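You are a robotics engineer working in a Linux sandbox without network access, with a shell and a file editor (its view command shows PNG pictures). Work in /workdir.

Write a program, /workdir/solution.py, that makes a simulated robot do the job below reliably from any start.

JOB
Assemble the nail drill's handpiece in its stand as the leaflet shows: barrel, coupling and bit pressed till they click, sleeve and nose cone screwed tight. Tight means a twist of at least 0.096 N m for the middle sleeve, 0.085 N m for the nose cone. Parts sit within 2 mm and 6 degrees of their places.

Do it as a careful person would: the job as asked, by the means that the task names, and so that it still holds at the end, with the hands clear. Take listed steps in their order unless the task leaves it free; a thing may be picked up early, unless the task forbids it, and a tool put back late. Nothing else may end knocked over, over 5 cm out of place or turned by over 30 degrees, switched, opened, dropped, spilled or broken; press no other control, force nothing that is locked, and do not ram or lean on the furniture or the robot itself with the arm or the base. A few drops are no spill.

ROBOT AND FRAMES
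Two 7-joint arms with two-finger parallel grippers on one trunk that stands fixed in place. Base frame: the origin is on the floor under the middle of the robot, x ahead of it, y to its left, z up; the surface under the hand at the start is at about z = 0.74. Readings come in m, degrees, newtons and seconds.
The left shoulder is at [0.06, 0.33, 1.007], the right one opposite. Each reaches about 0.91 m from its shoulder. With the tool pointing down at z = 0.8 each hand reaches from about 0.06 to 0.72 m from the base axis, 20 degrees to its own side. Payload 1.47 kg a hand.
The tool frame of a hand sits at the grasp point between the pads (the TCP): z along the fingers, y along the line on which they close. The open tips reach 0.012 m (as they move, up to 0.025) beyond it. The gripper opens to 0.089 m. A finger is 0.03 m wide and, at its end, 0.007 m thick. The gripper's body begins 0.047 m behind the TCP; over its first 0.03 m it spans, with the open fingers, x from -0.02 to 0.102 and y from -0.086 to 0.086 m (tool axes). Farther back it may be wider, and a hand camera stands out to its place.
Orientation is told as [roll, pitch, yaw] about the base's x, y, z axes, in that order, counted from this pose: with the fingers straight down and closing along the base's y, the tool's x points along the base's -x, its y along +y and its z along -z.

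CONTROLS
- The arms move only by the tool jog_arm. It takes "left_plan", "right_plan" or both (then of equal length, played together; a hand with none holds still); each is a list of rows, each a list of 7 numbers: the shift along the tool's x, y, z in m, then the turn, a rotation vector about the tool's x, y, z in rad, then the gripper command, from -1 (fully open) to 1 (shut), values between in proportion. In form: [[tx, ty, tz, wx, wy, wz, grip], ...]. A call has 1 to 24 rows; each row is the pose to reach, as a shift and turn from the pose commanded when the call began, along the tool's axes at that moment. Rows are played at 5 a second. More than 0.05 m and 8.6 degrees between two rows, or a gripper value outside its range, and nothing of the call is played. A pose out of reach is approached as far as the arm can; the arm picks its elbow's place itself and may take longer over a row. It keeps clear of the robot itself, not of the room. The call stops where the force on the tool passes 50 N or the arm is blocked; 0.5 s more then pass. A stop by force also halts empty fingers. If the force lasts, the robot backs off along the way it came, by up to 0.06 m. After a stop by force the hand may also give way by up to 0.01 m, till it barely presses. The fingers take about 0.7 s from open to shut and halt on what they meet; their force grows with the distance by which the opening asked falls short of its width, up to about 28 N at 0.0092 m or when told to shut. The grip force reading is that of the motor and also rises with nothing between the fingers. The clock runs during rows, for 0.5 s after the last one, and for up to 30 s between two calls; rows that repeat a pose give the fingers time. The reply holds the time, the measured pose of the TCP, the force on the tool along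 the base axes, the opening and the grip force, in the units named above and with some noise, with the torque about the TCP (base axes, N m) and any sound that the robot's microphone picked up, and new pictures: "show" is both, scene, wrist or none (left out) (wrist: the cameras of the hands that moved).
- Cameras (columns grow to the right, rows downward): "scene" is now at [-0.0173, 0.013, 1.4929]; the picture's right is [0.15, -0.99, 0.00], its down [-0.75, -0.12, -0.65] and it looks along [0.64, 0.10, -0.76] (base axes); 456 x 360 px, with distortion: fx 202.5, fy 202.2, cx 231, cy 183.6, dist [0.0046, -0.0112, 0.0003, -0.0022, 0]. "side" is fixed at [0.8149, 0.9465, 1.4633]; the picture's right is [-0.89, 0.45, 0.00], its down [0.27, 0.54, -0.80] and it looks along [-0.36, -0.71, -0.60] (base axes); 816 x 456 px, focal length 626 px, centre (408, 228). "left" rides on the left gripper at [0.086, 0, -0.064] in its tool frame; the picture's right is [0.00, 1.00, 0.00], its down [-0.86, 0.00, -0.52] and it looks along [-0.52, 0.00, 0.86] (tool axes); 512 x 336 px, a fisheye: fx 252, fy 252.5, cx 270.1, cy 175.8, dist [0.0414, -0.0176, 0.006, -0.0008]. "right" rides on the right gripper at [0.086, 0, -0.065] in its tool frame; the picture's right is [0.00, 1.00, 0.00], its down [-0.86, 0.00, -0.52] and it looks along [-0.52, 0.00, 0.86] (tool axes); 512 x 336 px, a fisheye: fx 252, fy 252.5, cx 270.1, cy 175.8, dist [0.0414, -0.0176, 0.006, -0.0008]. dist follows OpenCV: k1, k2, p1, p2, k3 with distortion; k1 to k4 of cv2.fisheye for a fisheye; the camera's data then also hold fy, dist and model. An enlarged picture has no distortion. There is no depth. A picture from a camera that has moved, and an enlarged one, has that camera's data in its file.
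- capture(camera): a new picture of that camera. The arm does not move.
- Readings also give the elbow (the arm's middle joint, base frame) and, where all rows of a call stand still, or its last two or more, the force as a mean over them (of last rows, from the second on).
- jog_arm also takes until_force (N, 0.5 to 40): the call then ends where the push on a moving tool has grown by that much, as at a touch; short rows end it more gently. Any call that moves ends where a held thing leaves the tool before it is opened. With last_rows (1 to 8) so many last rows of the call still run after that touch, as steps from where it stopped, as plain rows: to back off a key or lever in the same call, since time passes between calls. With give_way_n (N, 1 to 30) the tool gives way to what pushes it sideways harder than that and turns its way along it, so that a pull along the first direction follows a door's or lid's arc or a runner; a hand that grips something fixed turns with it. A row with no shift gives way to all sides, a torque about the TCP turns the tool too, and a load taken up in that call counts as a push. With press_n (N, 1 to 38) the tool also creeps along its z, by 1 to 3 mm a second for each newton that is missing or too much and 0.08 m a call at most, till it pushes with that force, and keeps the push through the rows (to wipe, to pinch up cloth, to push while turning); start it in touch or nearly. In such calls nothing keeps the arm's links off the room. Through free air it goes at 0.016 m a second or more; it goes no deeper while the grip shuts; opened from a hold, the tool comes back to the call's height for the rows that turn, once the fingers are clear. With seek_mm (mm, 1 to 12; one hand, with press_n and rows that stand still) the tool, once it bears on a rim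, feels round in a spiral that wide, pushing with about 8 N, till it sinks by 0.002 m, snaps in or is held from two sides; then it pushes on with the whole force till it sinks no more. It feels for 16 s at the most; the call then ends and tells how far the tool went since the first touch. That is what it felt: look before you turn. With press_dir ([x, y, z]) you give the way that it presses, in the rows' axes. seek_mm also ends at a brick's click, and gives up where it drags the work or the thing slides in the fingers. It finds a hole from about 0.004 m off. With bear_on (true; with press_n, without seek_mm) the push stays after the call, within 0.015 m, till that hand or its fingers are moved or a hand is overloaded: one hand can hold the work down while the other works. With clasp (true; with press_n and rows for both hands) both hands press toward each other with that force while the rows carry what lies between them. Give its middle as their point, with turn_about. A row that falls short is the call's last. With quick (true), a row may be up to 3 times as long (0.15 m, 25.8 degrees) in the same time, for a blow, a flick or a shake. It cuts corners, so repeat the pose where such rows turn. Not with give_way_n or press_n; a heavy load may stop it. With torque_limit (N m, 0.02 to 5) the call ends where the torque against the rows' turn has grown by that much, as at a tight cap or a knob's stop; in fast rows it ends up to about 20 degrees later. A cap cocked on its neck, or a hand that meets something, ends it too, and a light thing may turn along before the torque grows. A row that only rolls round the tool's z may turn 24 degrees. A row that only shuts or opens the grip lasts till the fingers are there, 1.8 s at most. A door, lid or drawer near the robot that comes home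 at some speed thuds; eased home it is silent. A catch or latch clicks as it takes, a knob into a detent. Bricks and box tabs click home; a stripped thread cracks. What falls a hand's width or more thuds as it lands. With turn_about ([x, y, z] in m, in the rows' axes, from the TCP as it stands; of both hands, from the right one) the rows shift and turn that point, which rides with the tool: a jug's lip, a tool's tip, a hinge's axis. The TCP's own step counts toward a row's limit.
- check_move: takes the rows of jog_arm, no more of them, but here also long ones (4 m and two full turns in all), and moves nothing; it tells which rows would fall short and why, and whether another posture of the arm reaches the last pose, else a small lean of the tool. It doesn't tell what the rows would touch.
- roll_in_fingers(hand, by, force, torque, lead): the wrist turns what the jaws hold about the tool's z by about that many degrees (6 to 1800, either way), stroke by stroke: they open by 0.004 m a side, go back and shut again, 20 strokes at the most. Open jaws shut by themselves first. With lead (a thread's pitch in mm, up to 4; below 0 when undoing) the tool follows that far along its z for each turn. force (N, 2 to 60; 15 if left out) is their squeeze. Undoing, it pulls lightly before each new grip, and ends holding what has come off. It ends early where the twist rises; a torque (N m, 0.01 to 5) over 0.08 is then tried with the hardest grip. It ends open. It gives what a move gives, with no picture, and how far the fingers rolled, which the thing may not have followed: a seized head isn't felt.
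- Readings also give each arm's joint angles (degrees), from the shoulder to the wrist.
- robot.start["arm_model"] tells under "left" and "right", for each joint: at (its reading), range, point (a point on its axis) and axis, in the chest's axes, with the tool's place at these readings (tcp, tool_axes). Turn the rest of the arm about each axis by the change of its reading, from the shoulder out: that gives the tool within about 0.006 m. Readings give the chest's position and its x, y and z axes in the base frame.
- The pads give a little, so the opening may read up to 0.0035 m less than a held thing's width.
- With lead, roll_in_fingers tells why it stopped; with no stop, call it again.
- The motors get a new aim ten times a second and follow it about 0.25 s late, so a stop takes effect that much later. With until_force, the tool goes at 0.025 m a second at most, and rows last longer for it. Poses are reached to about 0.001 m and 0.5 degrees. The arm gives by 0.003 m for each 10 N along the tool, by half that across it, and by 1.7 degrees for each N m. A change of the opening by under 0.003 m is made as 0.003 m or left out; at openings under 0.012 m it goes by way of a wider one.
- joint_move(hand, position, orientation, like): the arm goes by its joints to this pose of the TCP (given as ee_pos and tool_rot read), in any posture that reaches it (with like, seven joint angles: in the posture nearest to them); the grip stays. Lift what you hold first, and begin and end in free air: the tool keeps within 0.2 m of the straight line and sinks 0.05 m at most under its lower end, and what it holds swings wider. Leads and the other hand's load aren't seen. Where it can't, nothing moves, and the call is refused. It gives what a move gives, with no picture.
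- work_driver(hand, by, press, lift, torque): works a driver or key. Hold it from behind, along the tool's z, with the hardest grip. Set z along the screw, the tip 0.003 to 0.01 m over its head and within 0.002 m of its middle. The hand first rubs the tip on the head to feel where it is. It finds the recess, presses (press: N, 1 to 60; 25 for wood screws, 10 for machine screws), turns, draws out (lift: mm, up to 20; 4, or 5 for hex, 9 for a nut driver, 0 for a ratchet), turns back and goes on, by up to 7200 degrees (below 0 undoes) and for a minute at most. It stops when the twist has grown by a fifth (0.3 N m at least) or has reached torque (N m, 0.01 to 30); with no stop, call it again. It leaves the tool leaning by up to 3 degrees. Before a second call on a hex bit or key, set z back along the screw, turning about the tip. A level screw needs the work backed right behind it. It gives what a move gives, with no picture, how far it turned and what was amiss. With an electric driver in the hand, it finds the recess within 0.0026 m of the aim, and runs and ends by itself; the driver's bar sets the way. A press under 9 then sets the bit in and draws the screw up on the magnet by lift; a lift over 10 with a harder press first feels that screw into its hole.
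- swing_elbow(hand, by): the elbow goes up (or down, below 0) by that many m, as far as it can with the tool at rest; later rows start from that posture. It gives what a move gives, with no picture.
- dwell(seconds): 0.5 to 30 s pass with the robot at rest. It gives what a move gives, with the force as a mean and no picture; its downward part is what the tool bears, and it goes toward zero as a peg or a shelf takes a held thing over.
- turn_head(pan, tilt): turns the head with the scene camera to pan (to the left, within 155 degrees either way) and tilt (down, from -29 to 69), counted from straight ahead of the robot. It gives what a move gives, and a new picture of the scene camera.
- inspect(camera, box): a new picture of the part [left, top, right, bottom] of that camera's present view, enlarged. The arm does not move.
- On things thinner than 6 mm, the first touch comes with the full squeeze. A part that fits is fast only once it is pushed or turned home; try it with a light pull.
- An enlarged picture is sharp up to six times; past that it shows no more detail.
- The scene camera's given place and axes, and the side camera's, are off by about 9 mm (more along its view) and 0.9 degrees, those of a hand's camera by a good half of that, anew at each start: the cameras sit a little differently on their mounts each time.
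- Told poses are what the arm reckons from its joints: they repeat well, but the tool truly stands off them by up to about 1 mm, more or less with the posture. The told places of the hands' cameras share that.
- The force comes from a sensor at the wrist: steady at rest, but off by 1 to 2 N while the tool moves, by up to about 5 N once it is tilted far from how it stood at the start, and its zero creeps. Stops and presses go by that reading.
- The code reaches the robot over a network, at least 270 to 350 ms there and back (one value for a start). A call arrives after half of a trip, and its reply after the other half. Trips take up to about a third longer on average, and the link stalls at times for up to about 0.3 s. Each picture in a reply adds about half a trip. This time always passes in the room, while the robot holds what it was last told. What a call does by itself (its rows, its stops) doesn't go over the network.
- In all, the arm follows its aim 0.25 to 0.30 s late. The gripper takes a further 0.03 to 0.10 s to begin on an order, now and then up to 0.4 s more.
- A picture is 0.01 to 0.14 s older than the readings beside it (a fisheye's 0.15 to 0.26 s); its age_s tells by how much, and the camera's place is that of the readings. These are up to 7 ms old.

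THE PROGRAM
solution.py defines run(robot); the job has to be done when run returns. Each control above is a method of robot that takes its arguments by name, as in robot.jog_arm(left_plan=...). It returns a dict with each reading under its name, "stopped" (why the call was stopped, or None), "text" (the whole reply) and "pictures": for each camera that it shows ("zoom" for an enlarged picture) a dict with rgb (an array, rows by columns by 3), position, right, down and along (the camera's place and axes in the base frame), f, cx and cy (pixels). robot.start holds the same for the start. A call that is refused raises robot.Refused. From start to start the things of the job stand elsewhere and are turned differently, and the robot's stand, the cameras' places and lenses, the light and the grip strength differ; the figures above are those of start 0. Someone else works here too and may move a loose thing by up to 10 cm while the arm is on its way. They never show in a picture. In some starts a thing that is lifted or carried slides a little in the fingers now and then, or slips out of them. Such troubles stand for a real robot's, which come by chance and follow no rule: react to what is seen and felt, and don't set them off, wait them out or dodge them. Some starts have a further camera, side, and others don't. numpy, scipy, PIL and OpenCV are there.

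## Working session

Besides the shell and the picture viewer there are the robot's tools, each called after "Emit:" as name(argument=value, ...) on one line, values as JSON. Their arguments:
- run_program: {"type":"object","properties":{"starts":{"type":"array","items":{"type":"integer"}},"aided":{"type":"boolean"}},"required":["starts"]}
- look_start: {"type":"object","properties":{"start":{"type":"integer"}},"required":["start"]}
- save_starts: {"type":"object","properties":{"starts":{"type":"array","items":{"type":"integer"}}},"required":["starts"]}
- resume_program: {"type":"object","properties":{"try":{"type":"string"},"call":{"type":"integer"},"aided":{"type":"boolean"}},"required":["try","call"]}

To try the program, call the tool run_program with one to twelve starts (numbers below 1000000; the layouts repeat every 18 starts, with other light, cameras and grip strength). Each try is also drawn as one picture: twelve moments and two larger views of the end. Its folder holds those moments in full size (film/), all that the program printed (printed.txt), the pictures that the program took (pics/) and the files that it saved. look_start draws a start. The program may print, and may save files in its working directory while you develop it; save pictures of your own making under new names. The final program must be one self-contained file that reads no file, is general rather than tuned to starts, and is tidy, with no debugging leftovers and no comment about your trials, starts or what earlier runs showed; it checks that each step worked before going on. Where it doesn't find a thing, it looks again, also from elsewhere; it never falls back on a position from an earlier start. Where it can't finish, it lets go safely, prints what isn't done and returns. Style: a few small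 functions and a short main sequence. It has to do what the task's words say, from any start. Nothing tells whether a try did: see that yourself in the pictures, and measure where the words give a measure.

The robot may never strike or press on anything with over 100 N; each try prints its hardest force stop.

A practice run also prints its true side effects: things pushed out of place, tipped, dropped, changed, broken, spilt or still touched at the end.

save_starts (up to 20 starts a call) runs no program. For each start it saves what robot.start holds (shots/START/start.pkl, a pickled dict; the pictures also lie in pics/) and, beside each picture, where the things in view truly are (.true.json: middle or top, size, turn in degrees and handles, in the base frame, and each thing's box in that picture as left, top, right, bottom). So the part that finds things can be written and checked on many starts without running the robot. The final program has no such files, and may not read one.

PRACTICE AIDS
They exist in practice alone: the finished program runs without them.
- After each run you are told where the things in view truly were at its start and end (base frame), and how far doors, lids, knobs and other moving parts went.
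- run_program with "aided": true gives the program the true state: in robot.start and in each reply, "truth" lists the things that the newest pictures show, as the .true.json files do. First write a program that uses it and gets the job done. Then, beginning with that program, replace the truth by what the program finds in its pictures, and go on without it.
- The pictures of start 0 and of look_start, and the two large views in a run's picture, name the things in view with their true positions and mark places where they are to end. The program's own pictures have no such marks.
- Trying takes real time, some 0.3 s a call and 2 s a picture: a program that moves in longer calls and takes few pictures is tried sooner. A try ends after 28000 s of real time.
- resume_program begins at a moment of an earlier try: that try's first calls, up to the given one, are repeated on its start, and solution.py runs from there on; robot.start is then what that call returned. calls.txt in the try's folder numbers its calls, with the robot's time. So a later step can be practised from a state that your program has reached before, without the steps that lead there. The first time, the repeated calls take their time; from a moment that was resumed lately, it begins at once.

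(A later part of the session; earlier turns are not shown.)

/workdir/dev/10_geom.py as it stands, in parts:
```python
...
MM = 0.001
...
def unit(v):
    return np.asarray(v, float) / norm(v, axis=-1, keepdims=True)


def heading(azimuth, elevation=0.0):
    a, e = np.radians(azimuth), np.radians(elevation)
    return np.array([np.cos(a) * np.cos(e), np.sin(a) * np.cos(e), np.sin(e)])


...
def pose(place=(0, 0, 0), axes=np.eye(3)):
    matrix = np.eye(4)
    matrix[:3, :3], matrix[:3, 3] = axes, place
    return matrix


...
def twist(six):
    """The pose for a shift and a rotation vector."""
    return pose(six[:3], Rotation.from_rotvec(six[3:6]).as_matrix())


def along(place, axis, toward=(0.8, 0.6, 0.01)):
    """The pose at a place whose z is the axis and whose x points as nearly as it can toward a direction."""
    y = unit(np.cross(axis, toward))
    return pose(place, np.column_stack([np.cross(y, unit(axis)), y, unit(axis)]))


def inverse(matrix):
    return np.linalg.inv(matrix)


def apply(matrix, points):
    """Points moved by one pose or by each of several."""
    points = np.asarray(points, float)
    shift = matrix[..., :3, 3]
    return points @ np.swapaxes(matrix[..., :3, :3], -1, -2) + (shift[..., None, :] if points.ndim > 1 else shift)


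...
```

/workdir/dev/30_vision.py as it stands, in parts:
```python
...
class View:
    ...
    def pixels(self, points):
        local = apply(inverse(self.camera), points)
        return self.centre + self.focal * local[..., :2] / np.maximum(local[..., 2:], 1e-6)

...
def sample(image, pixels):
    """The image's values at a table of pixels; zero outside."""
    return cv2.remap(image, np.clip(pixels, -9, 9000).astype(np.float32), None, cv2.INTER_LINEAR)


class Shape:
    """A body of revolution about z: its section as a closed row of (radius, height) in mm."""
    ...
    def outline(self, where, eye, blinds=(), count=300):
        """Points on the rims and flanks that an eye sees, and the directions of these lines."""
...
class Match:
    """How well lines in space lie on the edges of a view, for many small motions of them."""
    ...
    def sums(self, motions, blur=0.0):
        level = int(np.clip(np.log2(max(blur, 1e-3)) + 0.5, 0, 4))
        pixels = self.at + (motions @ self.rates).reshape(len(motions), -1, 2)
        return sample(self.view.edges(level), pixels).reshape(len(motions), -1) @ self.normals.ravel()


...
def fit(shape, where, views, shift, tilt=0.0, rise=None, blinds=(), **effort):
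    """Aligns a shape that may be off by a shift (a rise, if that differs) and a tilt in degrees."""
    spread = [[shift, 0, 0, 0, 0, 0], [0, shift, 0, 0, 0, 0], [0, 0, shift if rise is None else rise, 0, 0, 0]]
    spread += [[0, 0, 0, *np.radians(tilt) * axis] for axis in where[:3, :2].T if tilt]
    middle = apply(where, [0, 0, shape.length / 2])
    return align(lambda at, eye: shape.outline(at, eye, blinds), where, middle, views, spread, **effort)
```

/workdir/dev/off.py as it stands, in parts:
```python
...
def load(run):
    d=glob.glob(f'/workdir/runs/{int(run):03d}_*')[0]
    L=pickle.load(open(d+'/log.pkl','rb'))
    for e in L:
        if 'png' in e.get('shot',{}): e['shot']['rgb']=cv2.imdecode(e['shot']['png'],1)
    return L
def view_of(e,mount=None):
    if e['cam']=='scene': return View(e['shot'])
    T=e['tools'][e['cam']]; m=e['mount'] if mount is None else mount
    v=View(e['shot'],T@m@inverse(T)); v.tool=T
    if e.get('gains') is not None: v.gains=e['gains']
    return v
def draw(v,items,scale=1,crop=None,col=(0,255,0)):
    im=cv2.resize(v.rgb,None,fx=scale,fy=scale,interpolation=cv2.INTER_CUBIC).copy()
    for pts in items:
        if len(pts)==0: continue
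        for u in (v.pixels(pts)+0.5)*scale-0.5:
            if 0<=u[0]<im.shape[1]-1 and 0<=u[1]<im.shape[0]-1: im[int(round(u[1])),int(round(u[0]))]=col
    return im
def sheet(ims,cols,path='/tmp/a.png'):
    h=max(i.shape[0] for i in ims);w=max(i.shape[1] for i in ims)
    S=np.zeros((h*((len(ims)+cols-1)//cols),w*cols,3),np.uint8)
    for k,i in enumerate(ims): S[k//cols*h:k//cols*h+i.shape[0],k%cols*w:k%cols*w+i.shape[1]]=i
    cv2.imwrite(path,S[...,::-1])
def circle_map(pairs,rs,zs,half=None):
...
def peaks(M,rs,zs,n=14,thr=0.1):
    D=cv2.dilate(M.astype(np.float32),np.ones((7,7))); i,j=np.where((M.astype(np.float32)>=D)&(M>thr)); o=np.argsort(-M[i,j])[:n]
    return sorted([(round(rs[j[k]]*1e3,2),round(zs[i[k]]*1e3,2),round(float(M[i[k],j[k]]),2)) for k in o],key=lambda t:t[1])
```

```bash
cd /workdir; sed -i 's/round(rs\[j\[k\]\]\*1e3,2),round(zs\[i\[k\]\]\*1e3,2)/round(float(rs[j[k]])*1e3,2),round(float(zs[i[k]])*1e3,2)/' dev/off.py; cat > /tmp/t.py <<'E'
exec(open('dev/off.py').read())
L=load(6)
S=Shape((0,0),(55,0),(55,12),(52,15),(25,15),(21,19),(21,40),(21,45),(20,46),(15,46),(13.4,44.4),(13.4,40),(13.4,14),(0,14))
W=pose([0.663,-0.071,0.749])
pairs=[];ims=[]
for e in L:
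    if e['tag']!='stand': continue
    v=view_of(e); t=time.time()
    W1,s=fit(S,W,[v],0.006,0.6,rounds=21)
    print(e['cam'],W1[:3,3],W1[:3,2],round(s,2)); pairs.append((v,W1)); ims.append(draw(v,[S.outline(W1,v.eye,count=1000)[0]],2)[200:850])
rs=np.arange(10,58,0.1)*MM; zs=np.arange(-3,50,0.1)*MM
print(peaks(circle_map(pairs,rs,zs),rs,zs,20))
sheet([ims[5],ims[7]],1)
E
python3 /tmp/t.py
```

```text
left [ 0.6595 -0.076   0.7467] [ 0.0042 -0.0055  1.    ] 0.44
left [ 0.6569 -0.0706  0.7476] [-0.005  -0.0062  1.    ] 0.43
left [ 0.6566 -0.0751  0.749 ] [-0.004  -0.0005  1.    ] 0.47
left [ 0.6634 -0.0654  0.7474] [-0.0077  0.0045  1.    ] 0.46
left [ 0.6671 -0.0768  0.7545] [-0.0151  0.0047  0.9999] 0.48
right [ 0.657  -0.0708  0.7491] [ 0.0109 -0.0007  0.9999] 0.43
right [ 0.6583 -0.0738  0.7513] [0.0052 0.0055 1.    ] 0.41
right [ 0.6575 -0.07    0.7529] [ 0.0006 -0.0048  1.    ] 0.45
right [ 0.6629 -0.0767  0.7518] [-0.0008  0.0032  1.    ] 0.42
right [ 0.665  -0.0709  0.7569] [-0.0258  0.0009  0.9997] 0.48Traceback (most recent call last):
  File "/tmp/t.py", line 12, in <module>
    print(peaks(circle_map(pairs,rs,zs),rs,zs,20))
                ~~~~~~~~~~^^^^^^^^^^^^^
  File "<string>", line 38, in circle_map
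  File "/workdir/dev/30_vision.py", line 43, in sample
    return cv2.remap(image, np.clip(pixels, -9, 9000).astype(np.float32), None, cv2.INTER_LINEAR)
           ~~~~~~~~~^^^^^^^^^^^^^^^^^^^^^^^^^^^^^^^^^^^^^^^^^^^^^^^^^^^^^^^^^^^^^^^^^^^^^^^^^^^^^
cv2.error: OpenCV(4.12.0) /io/opencv/modules/imgproc/src/imgwarp.cpp:1713: error: (-215:Assertion failed) dst.cols < SHRT_MAX && dst.rows < SHRT_MAX && src.cols < SHRT_MAX && src.rows < SHRT_MAX in function 'remap'
```

View /tmp/a.png

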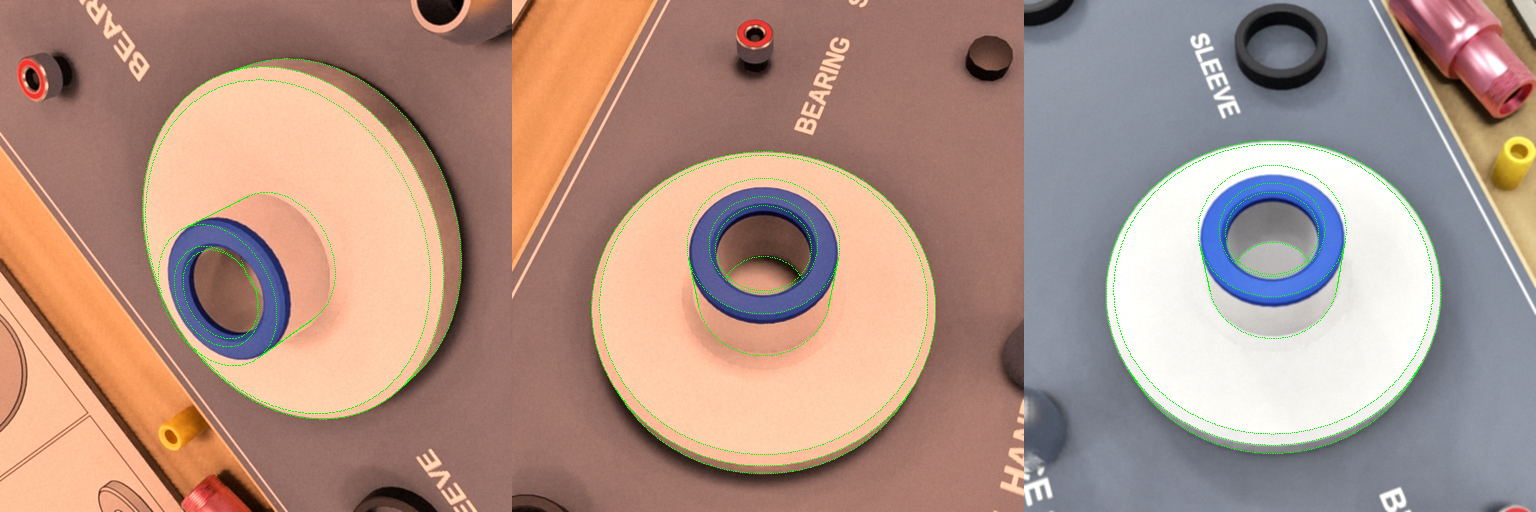

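```bash
cd /workdir; rm -f /tmp/a.png; cat >> dev/off.py <<'E'
def score(S,W,v,count=700,blur=0):
    P,D=S.outline(W,v.eye,count=count)
    return (Match(v,P,D,W[:3,3]).sums(np.zeros((1,6)),blur)[0],len(P)) if len(P) else (0,0)
def refine_profile(make,params,pairs,fixed=(),iters=4,steps=(0.8,0.4,0.2,0.1),shift=0.0008,tilt=0.5):
    "make(params)->section"
    params=dict(params)
    def total(p):
        S=Shape(*make(**p)); r=np.array([score(S,W,v) for v,W in pairs]); return r[:,0].sum()/r[:,1].sum()
    for it in range(iters):
        S=Shape(*make(**params)); pairs[:]=[(v,fit(S,W,[v],shift,tilt,rounds=18,tries=500)[0]) for v,W in pairs]
        best=total(params)
        for k in params:
            if k in fixed: continue
            for st in steps[min(it,len(steps)-2):]:
                for sg in (1,-1):
                    p=dict(params); p[k]=round(p[k]+sg*st,3); s=total(p)
                    if s>best: best,params=s,p; break
    print(round(best,3),make(**params))
    return params
E
cat > /tmp/t.py <<'E'
exec(open('dev/off.py').read())
L=load(6)
make=lambda a,b,c,d,e,f,g,h,i,j,k,l,m,n:[(0,0),(55,0),(55,a),(b,c),(d,c),(e,f),(e,g),(e,h),(i,n),(j,n),(k,l),(k,g),(k,m),(0,m)]
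p=dict(a=12,b=52,c=15,d=25,e=21,f=19,g=41,h=45,i=20,j=15,k=13.4,l=44.4,m=12,n=46)
W=pose([0.663,-0.071,0.749])
pairs=[];ims=[]
for e in L:
    if e['tag']!='stand': continue
    v=view_of(e); pairs.append((v,fit(Shape(*make(**p)),W,[v],0.006,0.6,rounds=21)[0]))
p=refine_profile(make,p,pairs,iters=6,steps=(1.6,0.8,0.4,0.2,0.1))
S=Shape(*make(**p))
for v,W in pairs: print(W[:3,3],W[:3,2])
sheet([draw(v,[S.outline(W,v.eye,count=700)[0]],2)[250:800,100:900] for v,W in (pairs[5],pairs[7])],2)
E
time python3 /tmp/t.py
```

```text
0.539 [(0, 0), (55, 0), (55, 12), (52, 15), (26.0, 15), (21.0, 18.2), (21.0, 39.1), (21.0, 43.5), (19.7, 46.4), (14.1, 46.4), (13.4, 44.0), (13.4, 39.1), (13.4, 15.6), (0, 15.6)]
[ 0.6594 -0.076   0.7469] [ 0.0039 -0.0051  1.    ]
[ 0.6567 -0.0704  0.7478] [-0.0043 -0.0079  1.    ]
[ 0.6561 -0.0748  0.7496] [ 0.0033 -0.0048  1.    ]
[ 0.6634 -0.065   0.748 ] [-0.0075 -0.0016  1.    ]
[ 0.6672 -0.0768  0.7544] [-0.022   0.0049  0.9997]
[ 0.6569 -0.0708  0.7492] [ 0.0106 -0.0002  0.9999]
[ 0.6581 -0.0742  0.7519] [0.0046 0.0054 1.    ]
[ 0.657  -0.0702  0.7535] [ 0.0082 -0.0031  1.    ]
[ 0.6629 -0.0773  0.7525] [-0.0015  0.0122  0.9999]
[ 0.6651 -0.0709  0.7569] [-0.0322  0.001   0.9995]
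real	0m19.274s
user	0m22.934s
sys	0m0.112s
```

View /tmp/a.png

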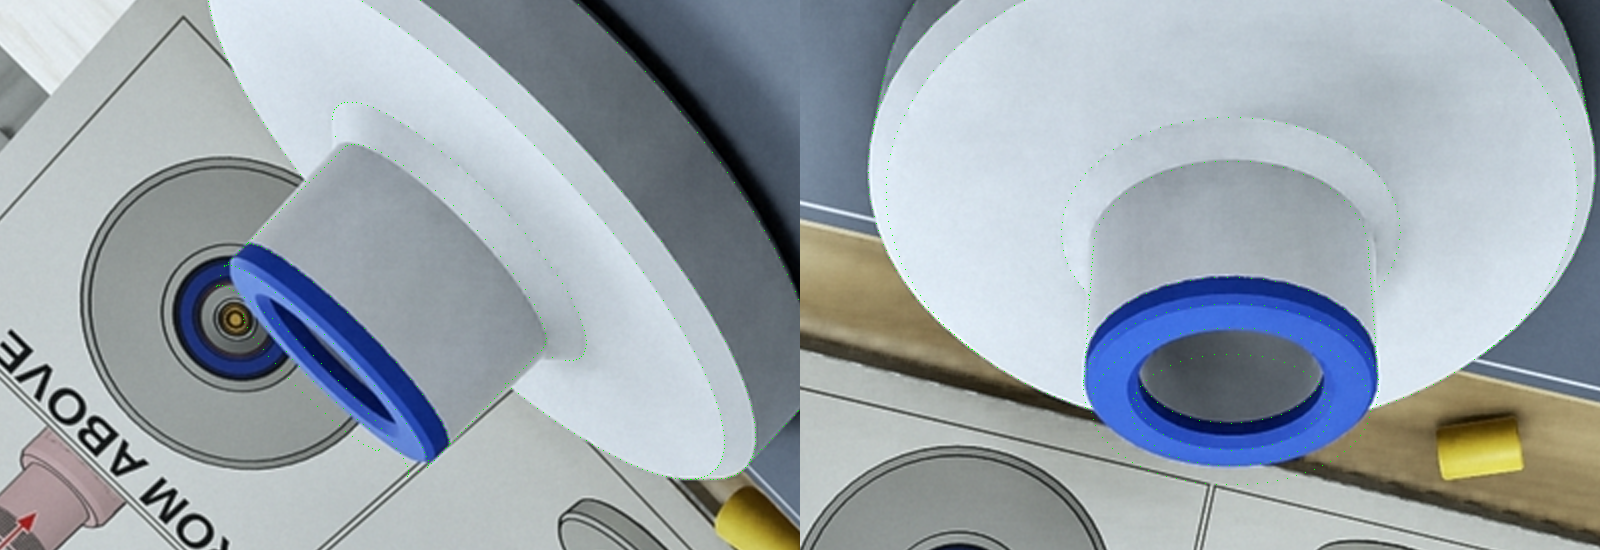

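```bash
cd /workdir; rm -f /tmp/a.png; cat > /tmp/t.py <<'E'
exec(open('dev/off.py').read())
from scipy.optimize import least_squares
L=load(6)
make=lambda a,b,c,d,e,f,g,h,i,j,k,l,m,n:[(0,0),(55,0),(55,a),(b,c),(d,c),(e,f),(e,g),(e,h),(i,n),(j,n),(k,l),(k,g),(k,m),(0,m)]
p=dict(a=12,b=52,c=15,d=26,e=21,f=18,g=39,h=42,i=20,j=15,k=13.4,l=41.5,m=15,n=43)
W=pose([0.663,-0.071,0.749])
pairs=[];ims=[];E=[e for e in L if e['tag']=='stand']
for e in E:
    v=view_of(e); pairs.append((v,fit(Shape(*make(**p)),W,[v],0.006,0.6,rounds=21)[0]))
p=refine_profile(make,p,pairs,iters=4,steps=(0.4,0.2,0.1))
S=Shape(*make(**p))
M={}
for h in ('left','right'):
    obs=[(v.tool,inverse(v.tool)@W) for (v,W),e in zip(pairs,E) if e['cam']==h]
    def res(x):
        r=[]
        for T,B in obs:
            X=T@twist(x)@B; r+=[*(apply(X,[0,0,.02])-x[6:9])/0.0006,*X[:2,2]/0.003]
        return np.r_[r,x[:3]/0.005,x[3:6]/0.009]
    o=least_squares(res,np.r_[np.zeros(6),0.663,-0.071,0.77]); print(h,o.x); print(o.fun[:-6].reshape(-1,5)*[.6,.6,.6,.17,.17]); M[h]=twist(o.x)
pickle.dump(M,open('/tmp/m6.pkl','wb'))
E
time python3 /tmp/t.py
```

```text
0.622 [(0, 0), (55, 0), (55, 12), (52, 15), (26, 15), (21, 18.2), (21, 39.1), (21, 42), (20, 43), (14.9, 43), (13.4, 41.5), (13.4, 39.1), (13.4, 15.1), (0, 15.1)]
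left [-0.005   0.0054  0.0002  0.0032 -0.0039 -0.0047  0.663  -0.0717  0.7714]
[[-0.0088  0.4036 -0.0536  0.0222  0.0269]
 [ 0.0225  0.0173 -0.0171 -0.1436 -0.061 ]
 [-0.3077 -0.377   0.3328 -0.025   0.1177]
 [ 0.132  -0.033  -0.1152 -0.0524  0.0696]
 [ 0.162  -0.0109 -0.1469 -0.0791  0.0947]]
right [-0.0034 -0.0016  0.0034  0.0081 -0.0063  0.0054  0.663  -0.0709  0.772 ]
[[-0.2679 -0.0989  0.0367 -0.0132 -0.0848]
 [ 0.1627  0.1576  0.0344 -0.0319  0.0916]
 [ 0.0549  0.0346  0.1989 -0.0739 -0.0246]
 [ 0.0558 -0.1281 -0.2563 -0.0212  0.0773]
 [-0.0054  0.0348 -0.0137 -0.0208  0.0362]]
real	0m11.040s
user	0m13.726s
sys	0m0.184s
```

```bash
cd /workdir; rm -f /tmp/a.png; cat > /tmp/t.py <<'E'
exec(open('dev/off.py').read())
L=load(6)
ims=[]
for n,idx in (('barrel',(0,2,4,5)),('sleeve',(1,3,4,5)),('coupling',(0,2,3)),('cone',(0,2,4)),('motor',(0,)),('ring',(0,))):
    E=[e for e in L if e['tag']==n]
    for i in idx:
        im=E[i]['shot']['rgb']
        ims.append(cv2.resize(im[56:456,56:456] if n!='coupling' else im[156:356,156:356],(400,400),interpolation=cv2.INTER_CUBIC))
sheet(ims,4)
E
python3 /tmp/t.py
```

```text
(no output)
```

View /tmp/a.png

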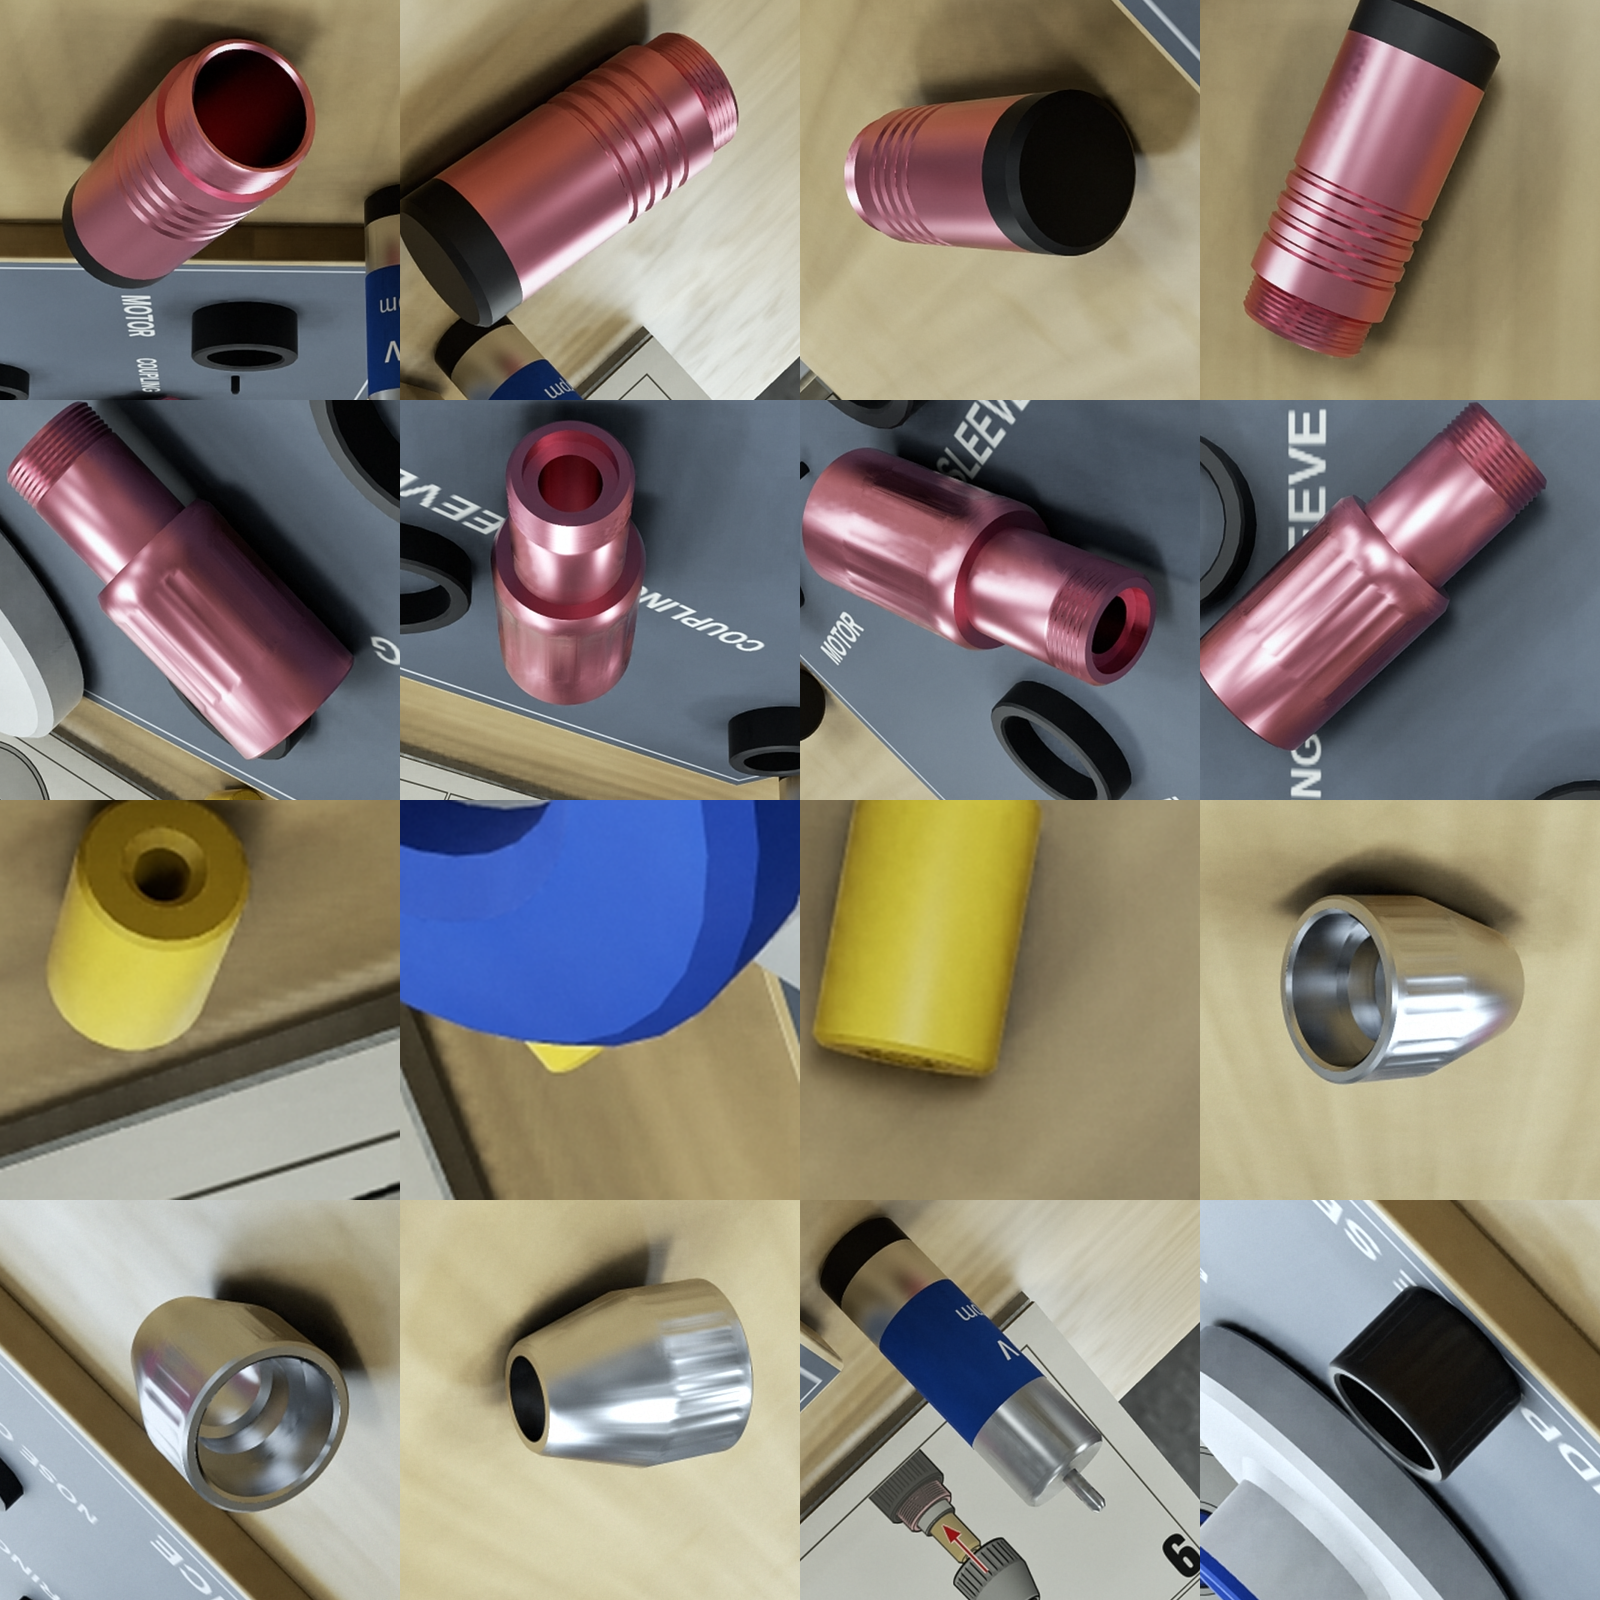

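```bash
cd /workdir; rm -f /tmp/a.png; cat > /tmp/t.py <<'E'
exec(open('dev/off.py').read())
L=load(6); M=pickle.load(open('/tmp/m6.pkl','rb'))
NAMES={'motor':'drill motor','bearing':'ball bearing','spindle':'chuck spindle','ring':'lock ring','barrel':'handpiece barrel','coupling':'shaft coupling','sleeve':'middle sleeve','cone':'nose cone','bit':'carbide barrel bit'}
G={'barrel':[(0,0),(11,0),(13,2),(13,8),(13,53),(11.2,53),(11.2,60),(9.8,60),(9.8,8),(0,8)],
'sleeve':[(11.5,0),(13.5,0),(13.5,38),(12,40),(10,40),(10,58),(10,66),(7.3,66),(7.3,62),(5,62),(5,40),(11.5,30)],
'coupling':[(2.7,0),(6,0),(6,18),(4.2,18),(3.2,17),(3.2,9),(1.75,9),(1.75,1)],
'cone':[(10.4,0),(12.5,0),(12.5,13),(7.5,29),(6,29),(6,20),(10.4,9)],
'motor':[(0,0),(9.5,0),(9.5,6),(9.5,16),(9.5,42),(9.5,60),(1.5,60),(1.5,69),(0,69)],
'ring':[(10.4,0),(12.5,0),(12.5,18),(10.4,18)],
'bearing':[(3.2,0),(7,0),(7,8),(6,8),(4.2,8),(3.2,8)],
'spindle':[(0,0),(3,0),(3,36),(5.5,36),(5.5,56),(2.5,56),(1.3,54),(0,54)],
'bit':[(0,0),(1.2,0),(1.2,22),(1.7,22),(1.7,25),(3.2,25),(3.2,39),(2.3,40),(0,40)]}
out={};ims=[]
for n,sec in G.items():
    E=[e for e in L if e['tag']==n]; V=[view_of(e,M[e['cam']]) for e in E]; S=Shape(*sec); t=E[0]['truth'][NAMES[n]]
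    c=np.array(t['centre']); res=[]
    for yaw in (range(0,360,15) if t['tilt']>20 else [0]):
        a=heading(yaw,90-t['tilt']); res.append(fit(S,along(c-a*S.length/2,a),V,0.001,6 if t['tilt']>20 else 1.5,rounds=15,tries=200))
    W,s=max(res,key=lambda r:r[1]); W,s=fit(S,W,V,0.0005,1,rounds=18)
    print(n,round(s,2),apply(W,[0,0,S.length/2]),c,W[:3,2]); out[n]=W
    # side-on rectified strips
    best=sorted(V,key=lambda v:abs(unit(v.eye-c)@W[:3,2]))[0]
    side=unit(np.cross(W[:3,2],best.eye-c)); zs=np.arange(-4,74,0.1)*MM; rs=np.arange(-16,16,0.1)*MM
    im=sample(best.rgb,best.pixels(W[:3,3]+zs[None,:,None]*W[:3,2]+rs[:,None,None]*side)).copy()
    for z in range(0,71,10): cv2.line(im,(40+z*10,0),(40+z*10,14),(0,255,0))
    for r,z in S.section*1e4:
        for sg in (1,-1): cv2.circle(im,(int(40+z),int(160+sg*r)),2,(0,255,0),-1)
    ims.append(im if S.length>0.035 else im[:,:390])
    rs=np.arange(0.5,15,0.1)*MM; zs=np.arange(-2,S.length*1e3+2,0.1)*MM
    pairs=[(v,fit(S,W,[v],0.0003,0.2)[0]) for v in V]
    print('   ',peaks(circle_map(pairs,rs,zs,half=True),rs,zs,16,0.2))
pickle.dump(out,open('/tmp/p6.pkl','wb'))
sheet([ims[0],ims[1],ims[4],ims[7],ims[8],np.hstack([ims[2],ims[3]]),np.hstack([ims[5],ims[6]])],2)
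E
time python3 /tmp/t.py
```

```text
barrel 0.4 [0.6384 0.2848 0.752 ] [0.638 0.285 0.753] [ 0.4029  0.9152 -0.0051]
    [(11.5, 0.1, 0.5), (13.0, 1.6, 0.54), (13.0, 8.1, 0.66), (13.0, 32.2, 0.49), (13.0, 34.2, 0.48), (13.1, 36.2, 0.47), (12.5, 37.5, 0.46), (13.0, 38.2, 0.5), (13.1, 40.1, 0.46), (12.5, 41.5, 0.46), (13.0, 42.2, 0.5), (12.6, 45.5, 0.48), (13.0, 46.2, 0.51), (13.0, 52.2, 0.56), (11.8, 59.2, 0.46), (11.2, 60.3, 0.48)]
sleeve 0.35 [0.6095 0.0561 0.7617] [0.609 0.057 0.763] [-0.7282 -0.6854  0.0015]
    [(11.9, -0.4, 0.3), (13.5, 0.1, 0.64), (12.6, 39.9, 0.56), (10.0, 40.0, 0.43), (9.7, 58.3, 0.33), (0.7, 61.3, 0.29), (5.1, 62.8, 0.35), (5.2, 63.2, 0.35), (4.9, 63.8, 0.29), (6.1, 64.7, 0.29), (9.9, 65.0, 0.4), (6.6, 65.2, 0.34), (9.0, 65.2, 0.32), (9.2, 66.0, 0.59), (7.6, 66.2, 0.44), (1.3, 66.6, 0.29)]
coupling 0.33 [0.7306 0.013  0.7442] [0.73  0.013 0.746] [ 0.5927 -0.8043 -0.0428]
    [(5.9, -2.0, 0.28), (3.1, -2.0, 0.23), (0.6, -1.5, 0.24), (0.6, -0.5, 0.31), (2.3, -0.3, 0.29), (2.9, -0.2, 0.35), (5.3, -0.1, 0.51), (5.9, 0.0, 0.42), (2.7, 0.3, 0.4), (2.0, 0.5, 0.42), (5.8, 0.6, 0.32), (3.8, 1.0, 0.23), (1.7, 1.1, 0.43), (5.9, 18.1, 0.51)]
cone 0.31 [ 0.435  -0.1587  0.7506] [ 0.435 -0.159  0.751] [ 0.7556 -0.5858 -0.2931]
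    [(12.6, -1.9, 0.28), (12.6, -0.9, 0.34), (10.8, -0.6, 0.5), (11.8, -0.4, 0.42), (10.1, -0.3, 0.42), (12.4, 0.1, 0.5), (10.6, 0.8, 0.26), (12.6, 12.8, 0.22), (12.4, 13.8, 0.23), (7.3, 28.6, 0.37), (6.4, 29.1, 0.39)]
motor 0.39 [0.6873 0.2433 0.7749] [0.687 0.243 0.774] [-0.0051 -0.003   1.    ]
    [(8.7, -2.0, 0.54), (9.2, -1.7, 0.51), (8.9, -0.7, 0.45), (9.5, -0.1, 0.48), (8.2, 4.2, 0.34), (9.2, 4.8, 0.36), (9.4, 5.8, 0.36), (9.5, 6.9, 0.33), (7.6, 15.1, 0.27), (8.3, 15.5, 0.27), (9.5, 16.0, 0.41), (9.6, 17.8, 0.45), (6.9, 41.2, 0.27), (9.5, 42.0, 0.36), (9.6, 43.5, 0.38), (8.7, 59.6, 0.45)]
ring 0.39 [ 0.5201 -0.078   0.7568] [ 0.52  -0.078  0.758] [-0.0217  0.0082  0.9997]
    [(12.5, -0.6, 0.34), (11.1, 0.0, 0.37), (12.6, 0.2, 0.35), (12.6, 1.4, 0.59), (12.7, 2.8, 0.41), (10.0, 16.7, 0.38), (10.7, 17.0, 0.42), (10.1, 17.6, 0.41), (12.0, 17.8, 0.44), (12.5, 18.0, 0.48), (10.7, 18.0, 0.41), (10.2, 18.5, 0.54), (12.0, 18.9, 0.55), (12.5, 18.9, 0.43), (10.8, 19.0, 0.55), (12.5, 19.5, 0.53)]
bearing 0.29 [ 0.652  -0.1534  0.7594] [ 0.652 -0.153  0.76 ] [0.0108 0.0014 0.9999]
    [(5.9, -0.4, 0.4), (6.9, 0.1, 0.6), (1.7, 5.9, 0.49), (2.4, 6.1, 0.38), (3.1, 6.4, 0.48), (4.3, 6.7, 0.42), (5.9, 6.9, 0.41), (1.8, 6.9, 0.38), (6.4, 7.0, 0.39), (7.0, 7.2, 0.49), (3.3, 7.3, 0.54), (6.0, 7.7, 0.64), (3.9, 7.9, 0.52), (4.4, 8.0, 0.6), (7.0, 8.0, 0.43), (6.5, 8.1, 0.53)]
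spindle 0.3 [ 0.6517 -0.2181  0.7778] [ 0.652 -0.218  0.777] [-0.0086  0.0104  0.9999]
    [(7.7, -1.8, 0.59), (7.8, -0.4, 0.5), (6.9, 18.9, 0.41), (3.0, 19.2, 0.47), (4.2, 20.3, 0.52), (7.0, 20.4, 0.62), (3.2, 21.1, 0.4), (7.1, 21.4, 0.46), (4.3, 21.4, 0.4), (5.4, 37.1, 0.41), (5.5, 38.1, 0.48), (4.4, 55.0, 0.41), (1.0, 55.3, 0.4), (2.4, 55.4, 0.51), (1.5, 55.4, 0.4), (4.5, 55.9, 0.47)]
bit 0.3 [ 0.5661 -0.2525  0.7683] [ 0.566 -0.253  0.769] [-0.0486 -0.0092  0.9988]
    [(3.1, -1.8, 0.3), (5.2, -0.8, 0.34), (6.2, -0.2, 0.35), (5.7, 0.8, 0.57), (3.3, 11.4, 0.29), (5.0, 11.9, 0.41), (1.6, 12.4, 0.39), (4.4, 12.5, 0.38), (5.0, 12.9, 0.34), (6.6, 13.3, 0.27), (1.5, 21.0, 0.54), (0.5, 23.2, 0.34), (1.6, 23.7, 0.34), (2.7, 24.6, 0.55), (1.5, 39.8, 0.3), (2.4, 40.0, 0.52)]
real	0m25.057s
user	0m25.935s
sys	0m3.299s
```

View /tmp/a.png

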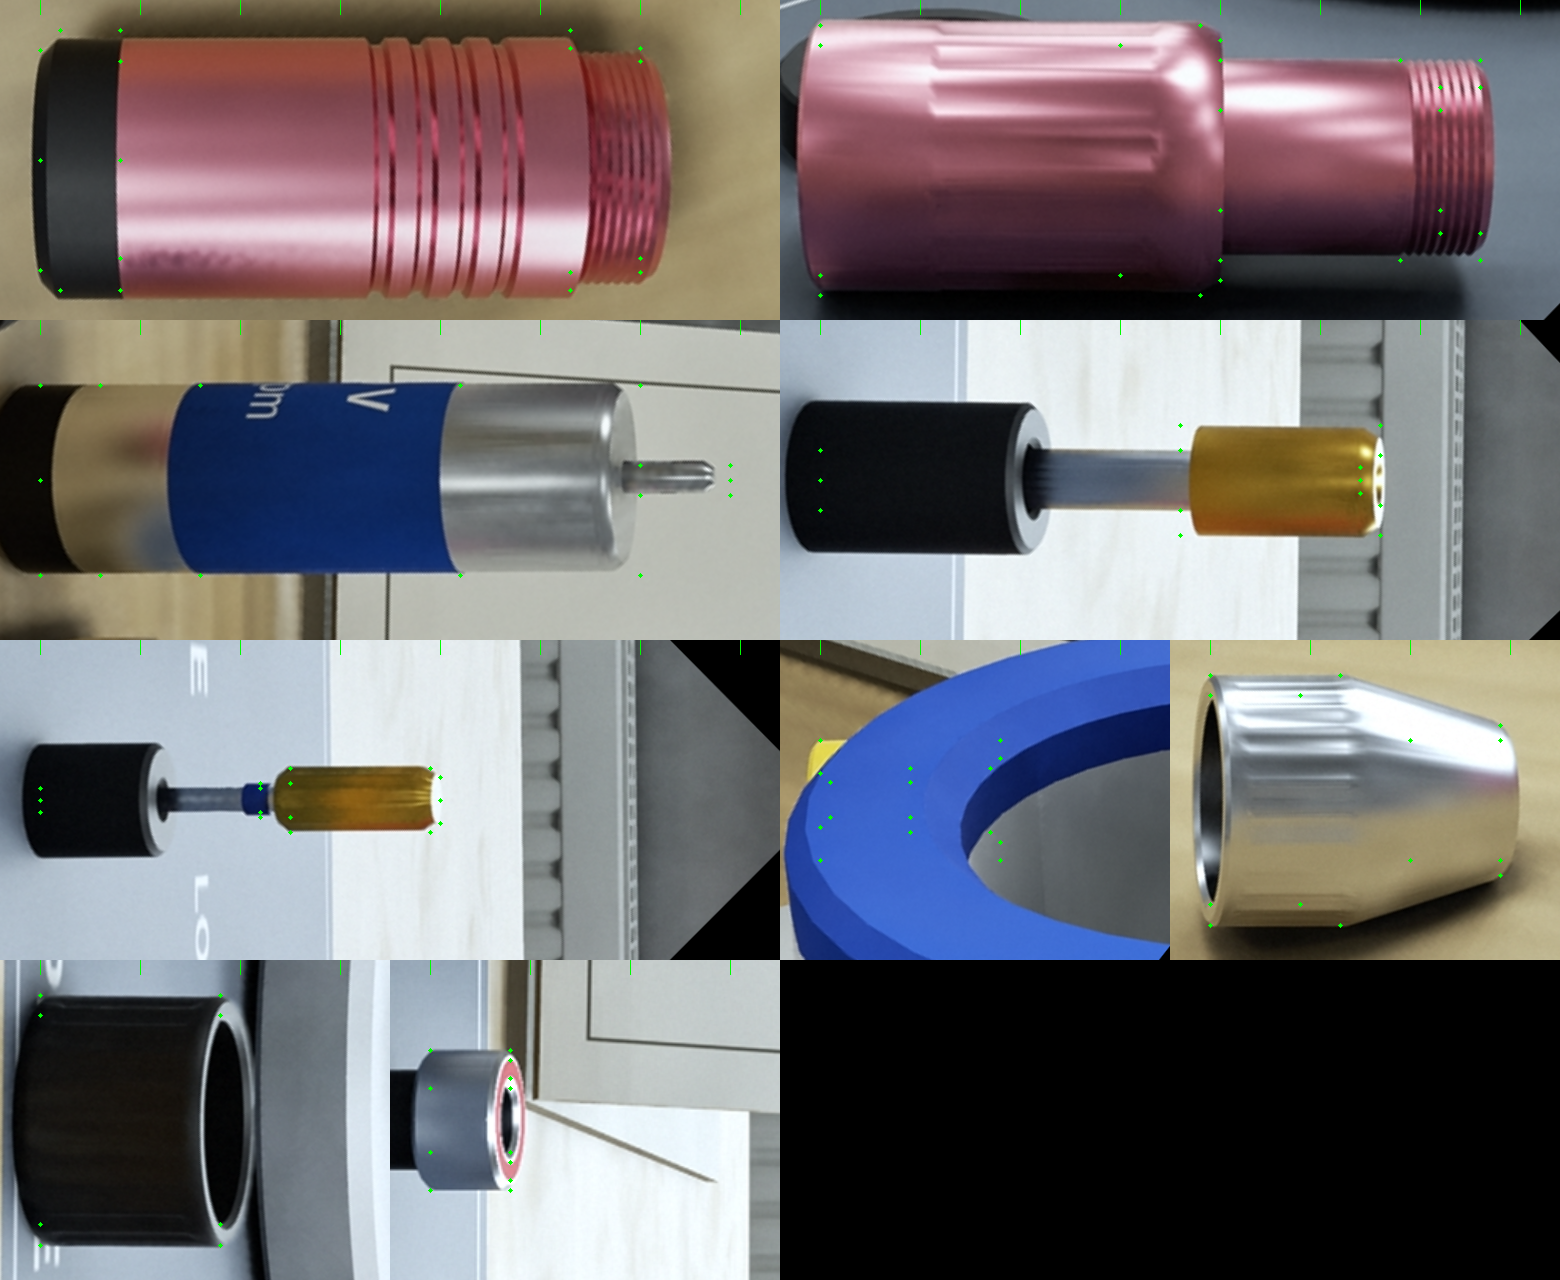

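```bash
cd /workdir; rm -f /tmp/a.png; cat > /tmp/t.py <<'E'
exec(open('dev/off.py').read())
L=load(6); M=pickle.load(open('/tmp/m6.pkl','rb')); P=pickle.load(open('/tmp/p6.pkl','rb'))
G={'barrel':[(0,0),(11.5,0),(13,1.5),(13,8),(13,32),(13,34),(13,36),(13,38),(13,40),(13,42),(13,44),(13,46),(13,52),(11.8,52),(11.8,59.2),(11.2,60),(10.4,60),(9.8,59.3),(9.8,8),(0,8)],
'sleeve':[(12.3,0),(13.5,0),(13.5,38),(12.6,40),(9.8,40),(9.8,58),(9.8,65.3),(9.2,66),(7.7,66),(7.2,65.4),(7.2,63),(5.1,63),(5.1,41),(12.2,30)],
'coupling':[(2.8,0),(5.4,0),(6,0.6),(6,17.4),(5.4,18),(4.2,18),(3.2,17),(3.2,9),(1.7,9),(1.7,1.1)],
'cone':[(10.8,0),(11.9,0),(12.5,0.6),(12.5,14),(7.4,28.3),(6.7,29),(5.9,29),(5.9,20),(10.1,9),(10.1,0.7)],
'motor':[(0,0),(8.8,0),(9.5,0.8),(9.5,6),(9.5,17.7),(9.5,43.7),(9.5,60.2),(8.7,61),(1.5,61),(1.5,68.3),(0.9,69),(0,69)],
'ring':[(10.8,0),(12,0),(12.5,0.5),(12.5,17.5),(12,18),(10.8,18),(10.2,17.4),(10.2,0.6)],
'bearing':[(3.9,0),(6.5,0),(7,0.5),(7,7.3),(6.5,8),(6,8),(4.4,8),(3.9,8),(3.2,7.3),(3.2,0.5)],
'spindle':[(0,0),(3,0),(3,38),(5.5,38),(5.5,55),(4.5,56),(2.4,56),(1.4,54.8),(1.4,42),(0,42)],
'bit':[(0,0),(1.2,0),(1.2,21),(1.55,21),(1.55,23.5),(2.6,24),(3.2,25),(3.2,39),(2.4,40),(0,40)]}
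for n,sec in G.items():
    E=[e for e in L if e['tag']==n]; V=[view_of(e,M[e['cam']]) for e in E]
    if n=='coupling': V=[V[0],V[1],V[3]]
    S=Shape(*sec); W=P[n]@pose([0,0,{'motor':-1.7,'ring':0.9}.get(n,0)*MM])
    rs=sorted({r for r,z in sec}); zs=sorted({z for r,z in sec})
    p={**{f'r{i}':r for i,r in enumerate(rs)},**{f'z{i}':z for i,z in enumerate(zs)}}
    make=lambda **k:[(k[f'r{rs.index(r)}'],k[f'z{zs.index(z)}']) for r,z in sec]
    W,s=fit(S,W,V,0.0005,1,rounds=18)
    pairs=[(v,W) for v in V]
    print(n,apply(W,[0,0,S.length/2]),W[:3,2],round(s,2))
    refine_profile(make,p,pairs,fixed=['z0',f'z{len(zs)-1}',f'r{len(rs)-1}']+(['r0'] if rs[0]==0 else []),iters=2,steps=(0.2,0.1),shift=0.0003,tilt=0.3)
# holders: circle peaks round guessed places
B=np.array([0.603,-0.053,0.749])
V=[view_of(e,M[e['cam']]) for e in L]
im=np.zeros((460,1180,3));wt=np.zeros((460,1180,1))+1e-9
X=B+np.stack(np.meshgrid(0.115-np.arange(460)*0.0005,0.295-np.arange(1180)*0.0005,[0],indexing='ij'),-1)[:,:,0]
d=pickle.load(open('shots/1/start.pkl','rb'))
for v in V:
    u=v.pixels(X); ok=((u>0)&(u<511)).all(-1)&(apply(inverse(v.camera),X)[...,2]>0); w=ok[...,None]*(unit(v.eye-X)[...,2:]**8)
    im+=w*sample(v.rgb,u); wt+=w
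im=(im/wt).astype(np.uint8)
for k in range(-28,29,4): cv2.putText(im,str(k),(int(590-k*20)-8,455),0,0.4,(255,0,0)); cv2.line(im,(int(590-k*20),435),(int(590-k*20),442),(255,0,0))
for k in range(-8,9,4): cv2.putText(im,str(k),(2,int(230-k*20)+4),0,0.4,(255,0,0))
sheet([im],1)
E
time python3 /tmp/t.py
```

```text
barrel [0.6385 0.2851 0.7521] [ 0.4008  0.9162 -0.0001] 0.43
0.598 [(0, 0), (11.5, 0), (13, 1.5), (13, 8), (13, 32), (13, 34), (13, 36), (13, 38), (13, 40), (13, 42), (13, 44), (13, 46), (13, 52), (11.6, 52), (11.6, 59.0), (11.0, 60), (10.4, 60), (9.7, 59.3), (9.7, 8), (0, 8)]
sleeve [0.6095 0.0561 0.7618] [-0.7283 -0.6852  0.0026] 0.41
0.552 [(11.9, 0), (13.5, 0), (13.5, 38), (12.5, 40), (9.8, 40), (9.8, 58.4), (9.8, 65.1), (9.0, 66), (7.4, 66), (7.5, 65.7), (7.5, 62.9), (5.0, 62.9), (5.0, 40.5), (11.6, 30.0)]
coupling [0.7308 0.0127 0.744 ] [ 0.5797 -0.8148 -0.0052] 0.47
0.616 [(3.0, 0), (5.5, 0), (6, 0.5), (6, 17.5), (5.5, 18), (4.2, 18), (3.4, 17), (3.4, 9), (2.0, 9), (2.0, 1.1)]
cone [ 0.4346 -0.1589  0.7513] [ 0.7438 -0.6009 -0.2928] 0.36
0.552 [(10.8, 0), (11.9, 0), (12.5, 0.6), (12.5, 14), (7.7, 28.6), (7.3, 29), (5.9, 29), (5.9, 20.6), (10.1, 8.5), (10.1, 0.6)]
motor [0.6873 0.2433 0.7734] [-0.0045 -0.0048  1.    ] 0.41
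0.526 [(0, 0), (9.1, 0), (9.5, 0.6), (9.5, 6.6), (9.5, 17.7), (9.5, 43.8), (9.5, 59.9), (8.6, 61), (1.6, 61), (1.6, 68.2), (0.8, 69), (0, 69)]
ring [ 0.5195 -0.0775  0.7575] [-0.0065  0.0048  1.    ] 0.43
0.597 [(10.8, 0), (12, 0), (12.5, 0.6), (12.5, 17.3), (12, 18), (10.8, 18), (10.1, 17.4), (10.1, 0.2)]
bearing [ 0.6531 -0.1532  0.7593] [-0.0033  0.0086  1.    ] 0.35
0.599 [(3.8, 0), (6.5, 0), (7, 0.3), (7, 7.4), (6.5, 8), (6, 8), (4.4, 8), (3.8, 8), (3.3, 7.4), (3.3, 0.3)]
spindle [ 0.6518 -0.2181  0.7777] [-0.001   0.0125  0.9999] 0.31
0.419 [(0, 0), (3, 0), (3, 38.1), (5.5, 38.1), (5.5, 54.7), (4.5, 56), (2.5, 56), (1.5, 55.0), (1.5, 41.6), (0, 41.6)]
bit [ 0.5662 -0.2525  0.7684] [-0.0538 -0.0089  0.9985] 0.32
0.419 [(0, 0), (1.2, 0), (1.2, 21), (1.65, 21), (1.65, 23.7), (2.2, 24.2), (3.2, 25.2), (3.2, 38.4), (2.4, 40), (0, 40)]
real	0m18.923s
user	0m24.486s
sys	0m0.460s
```

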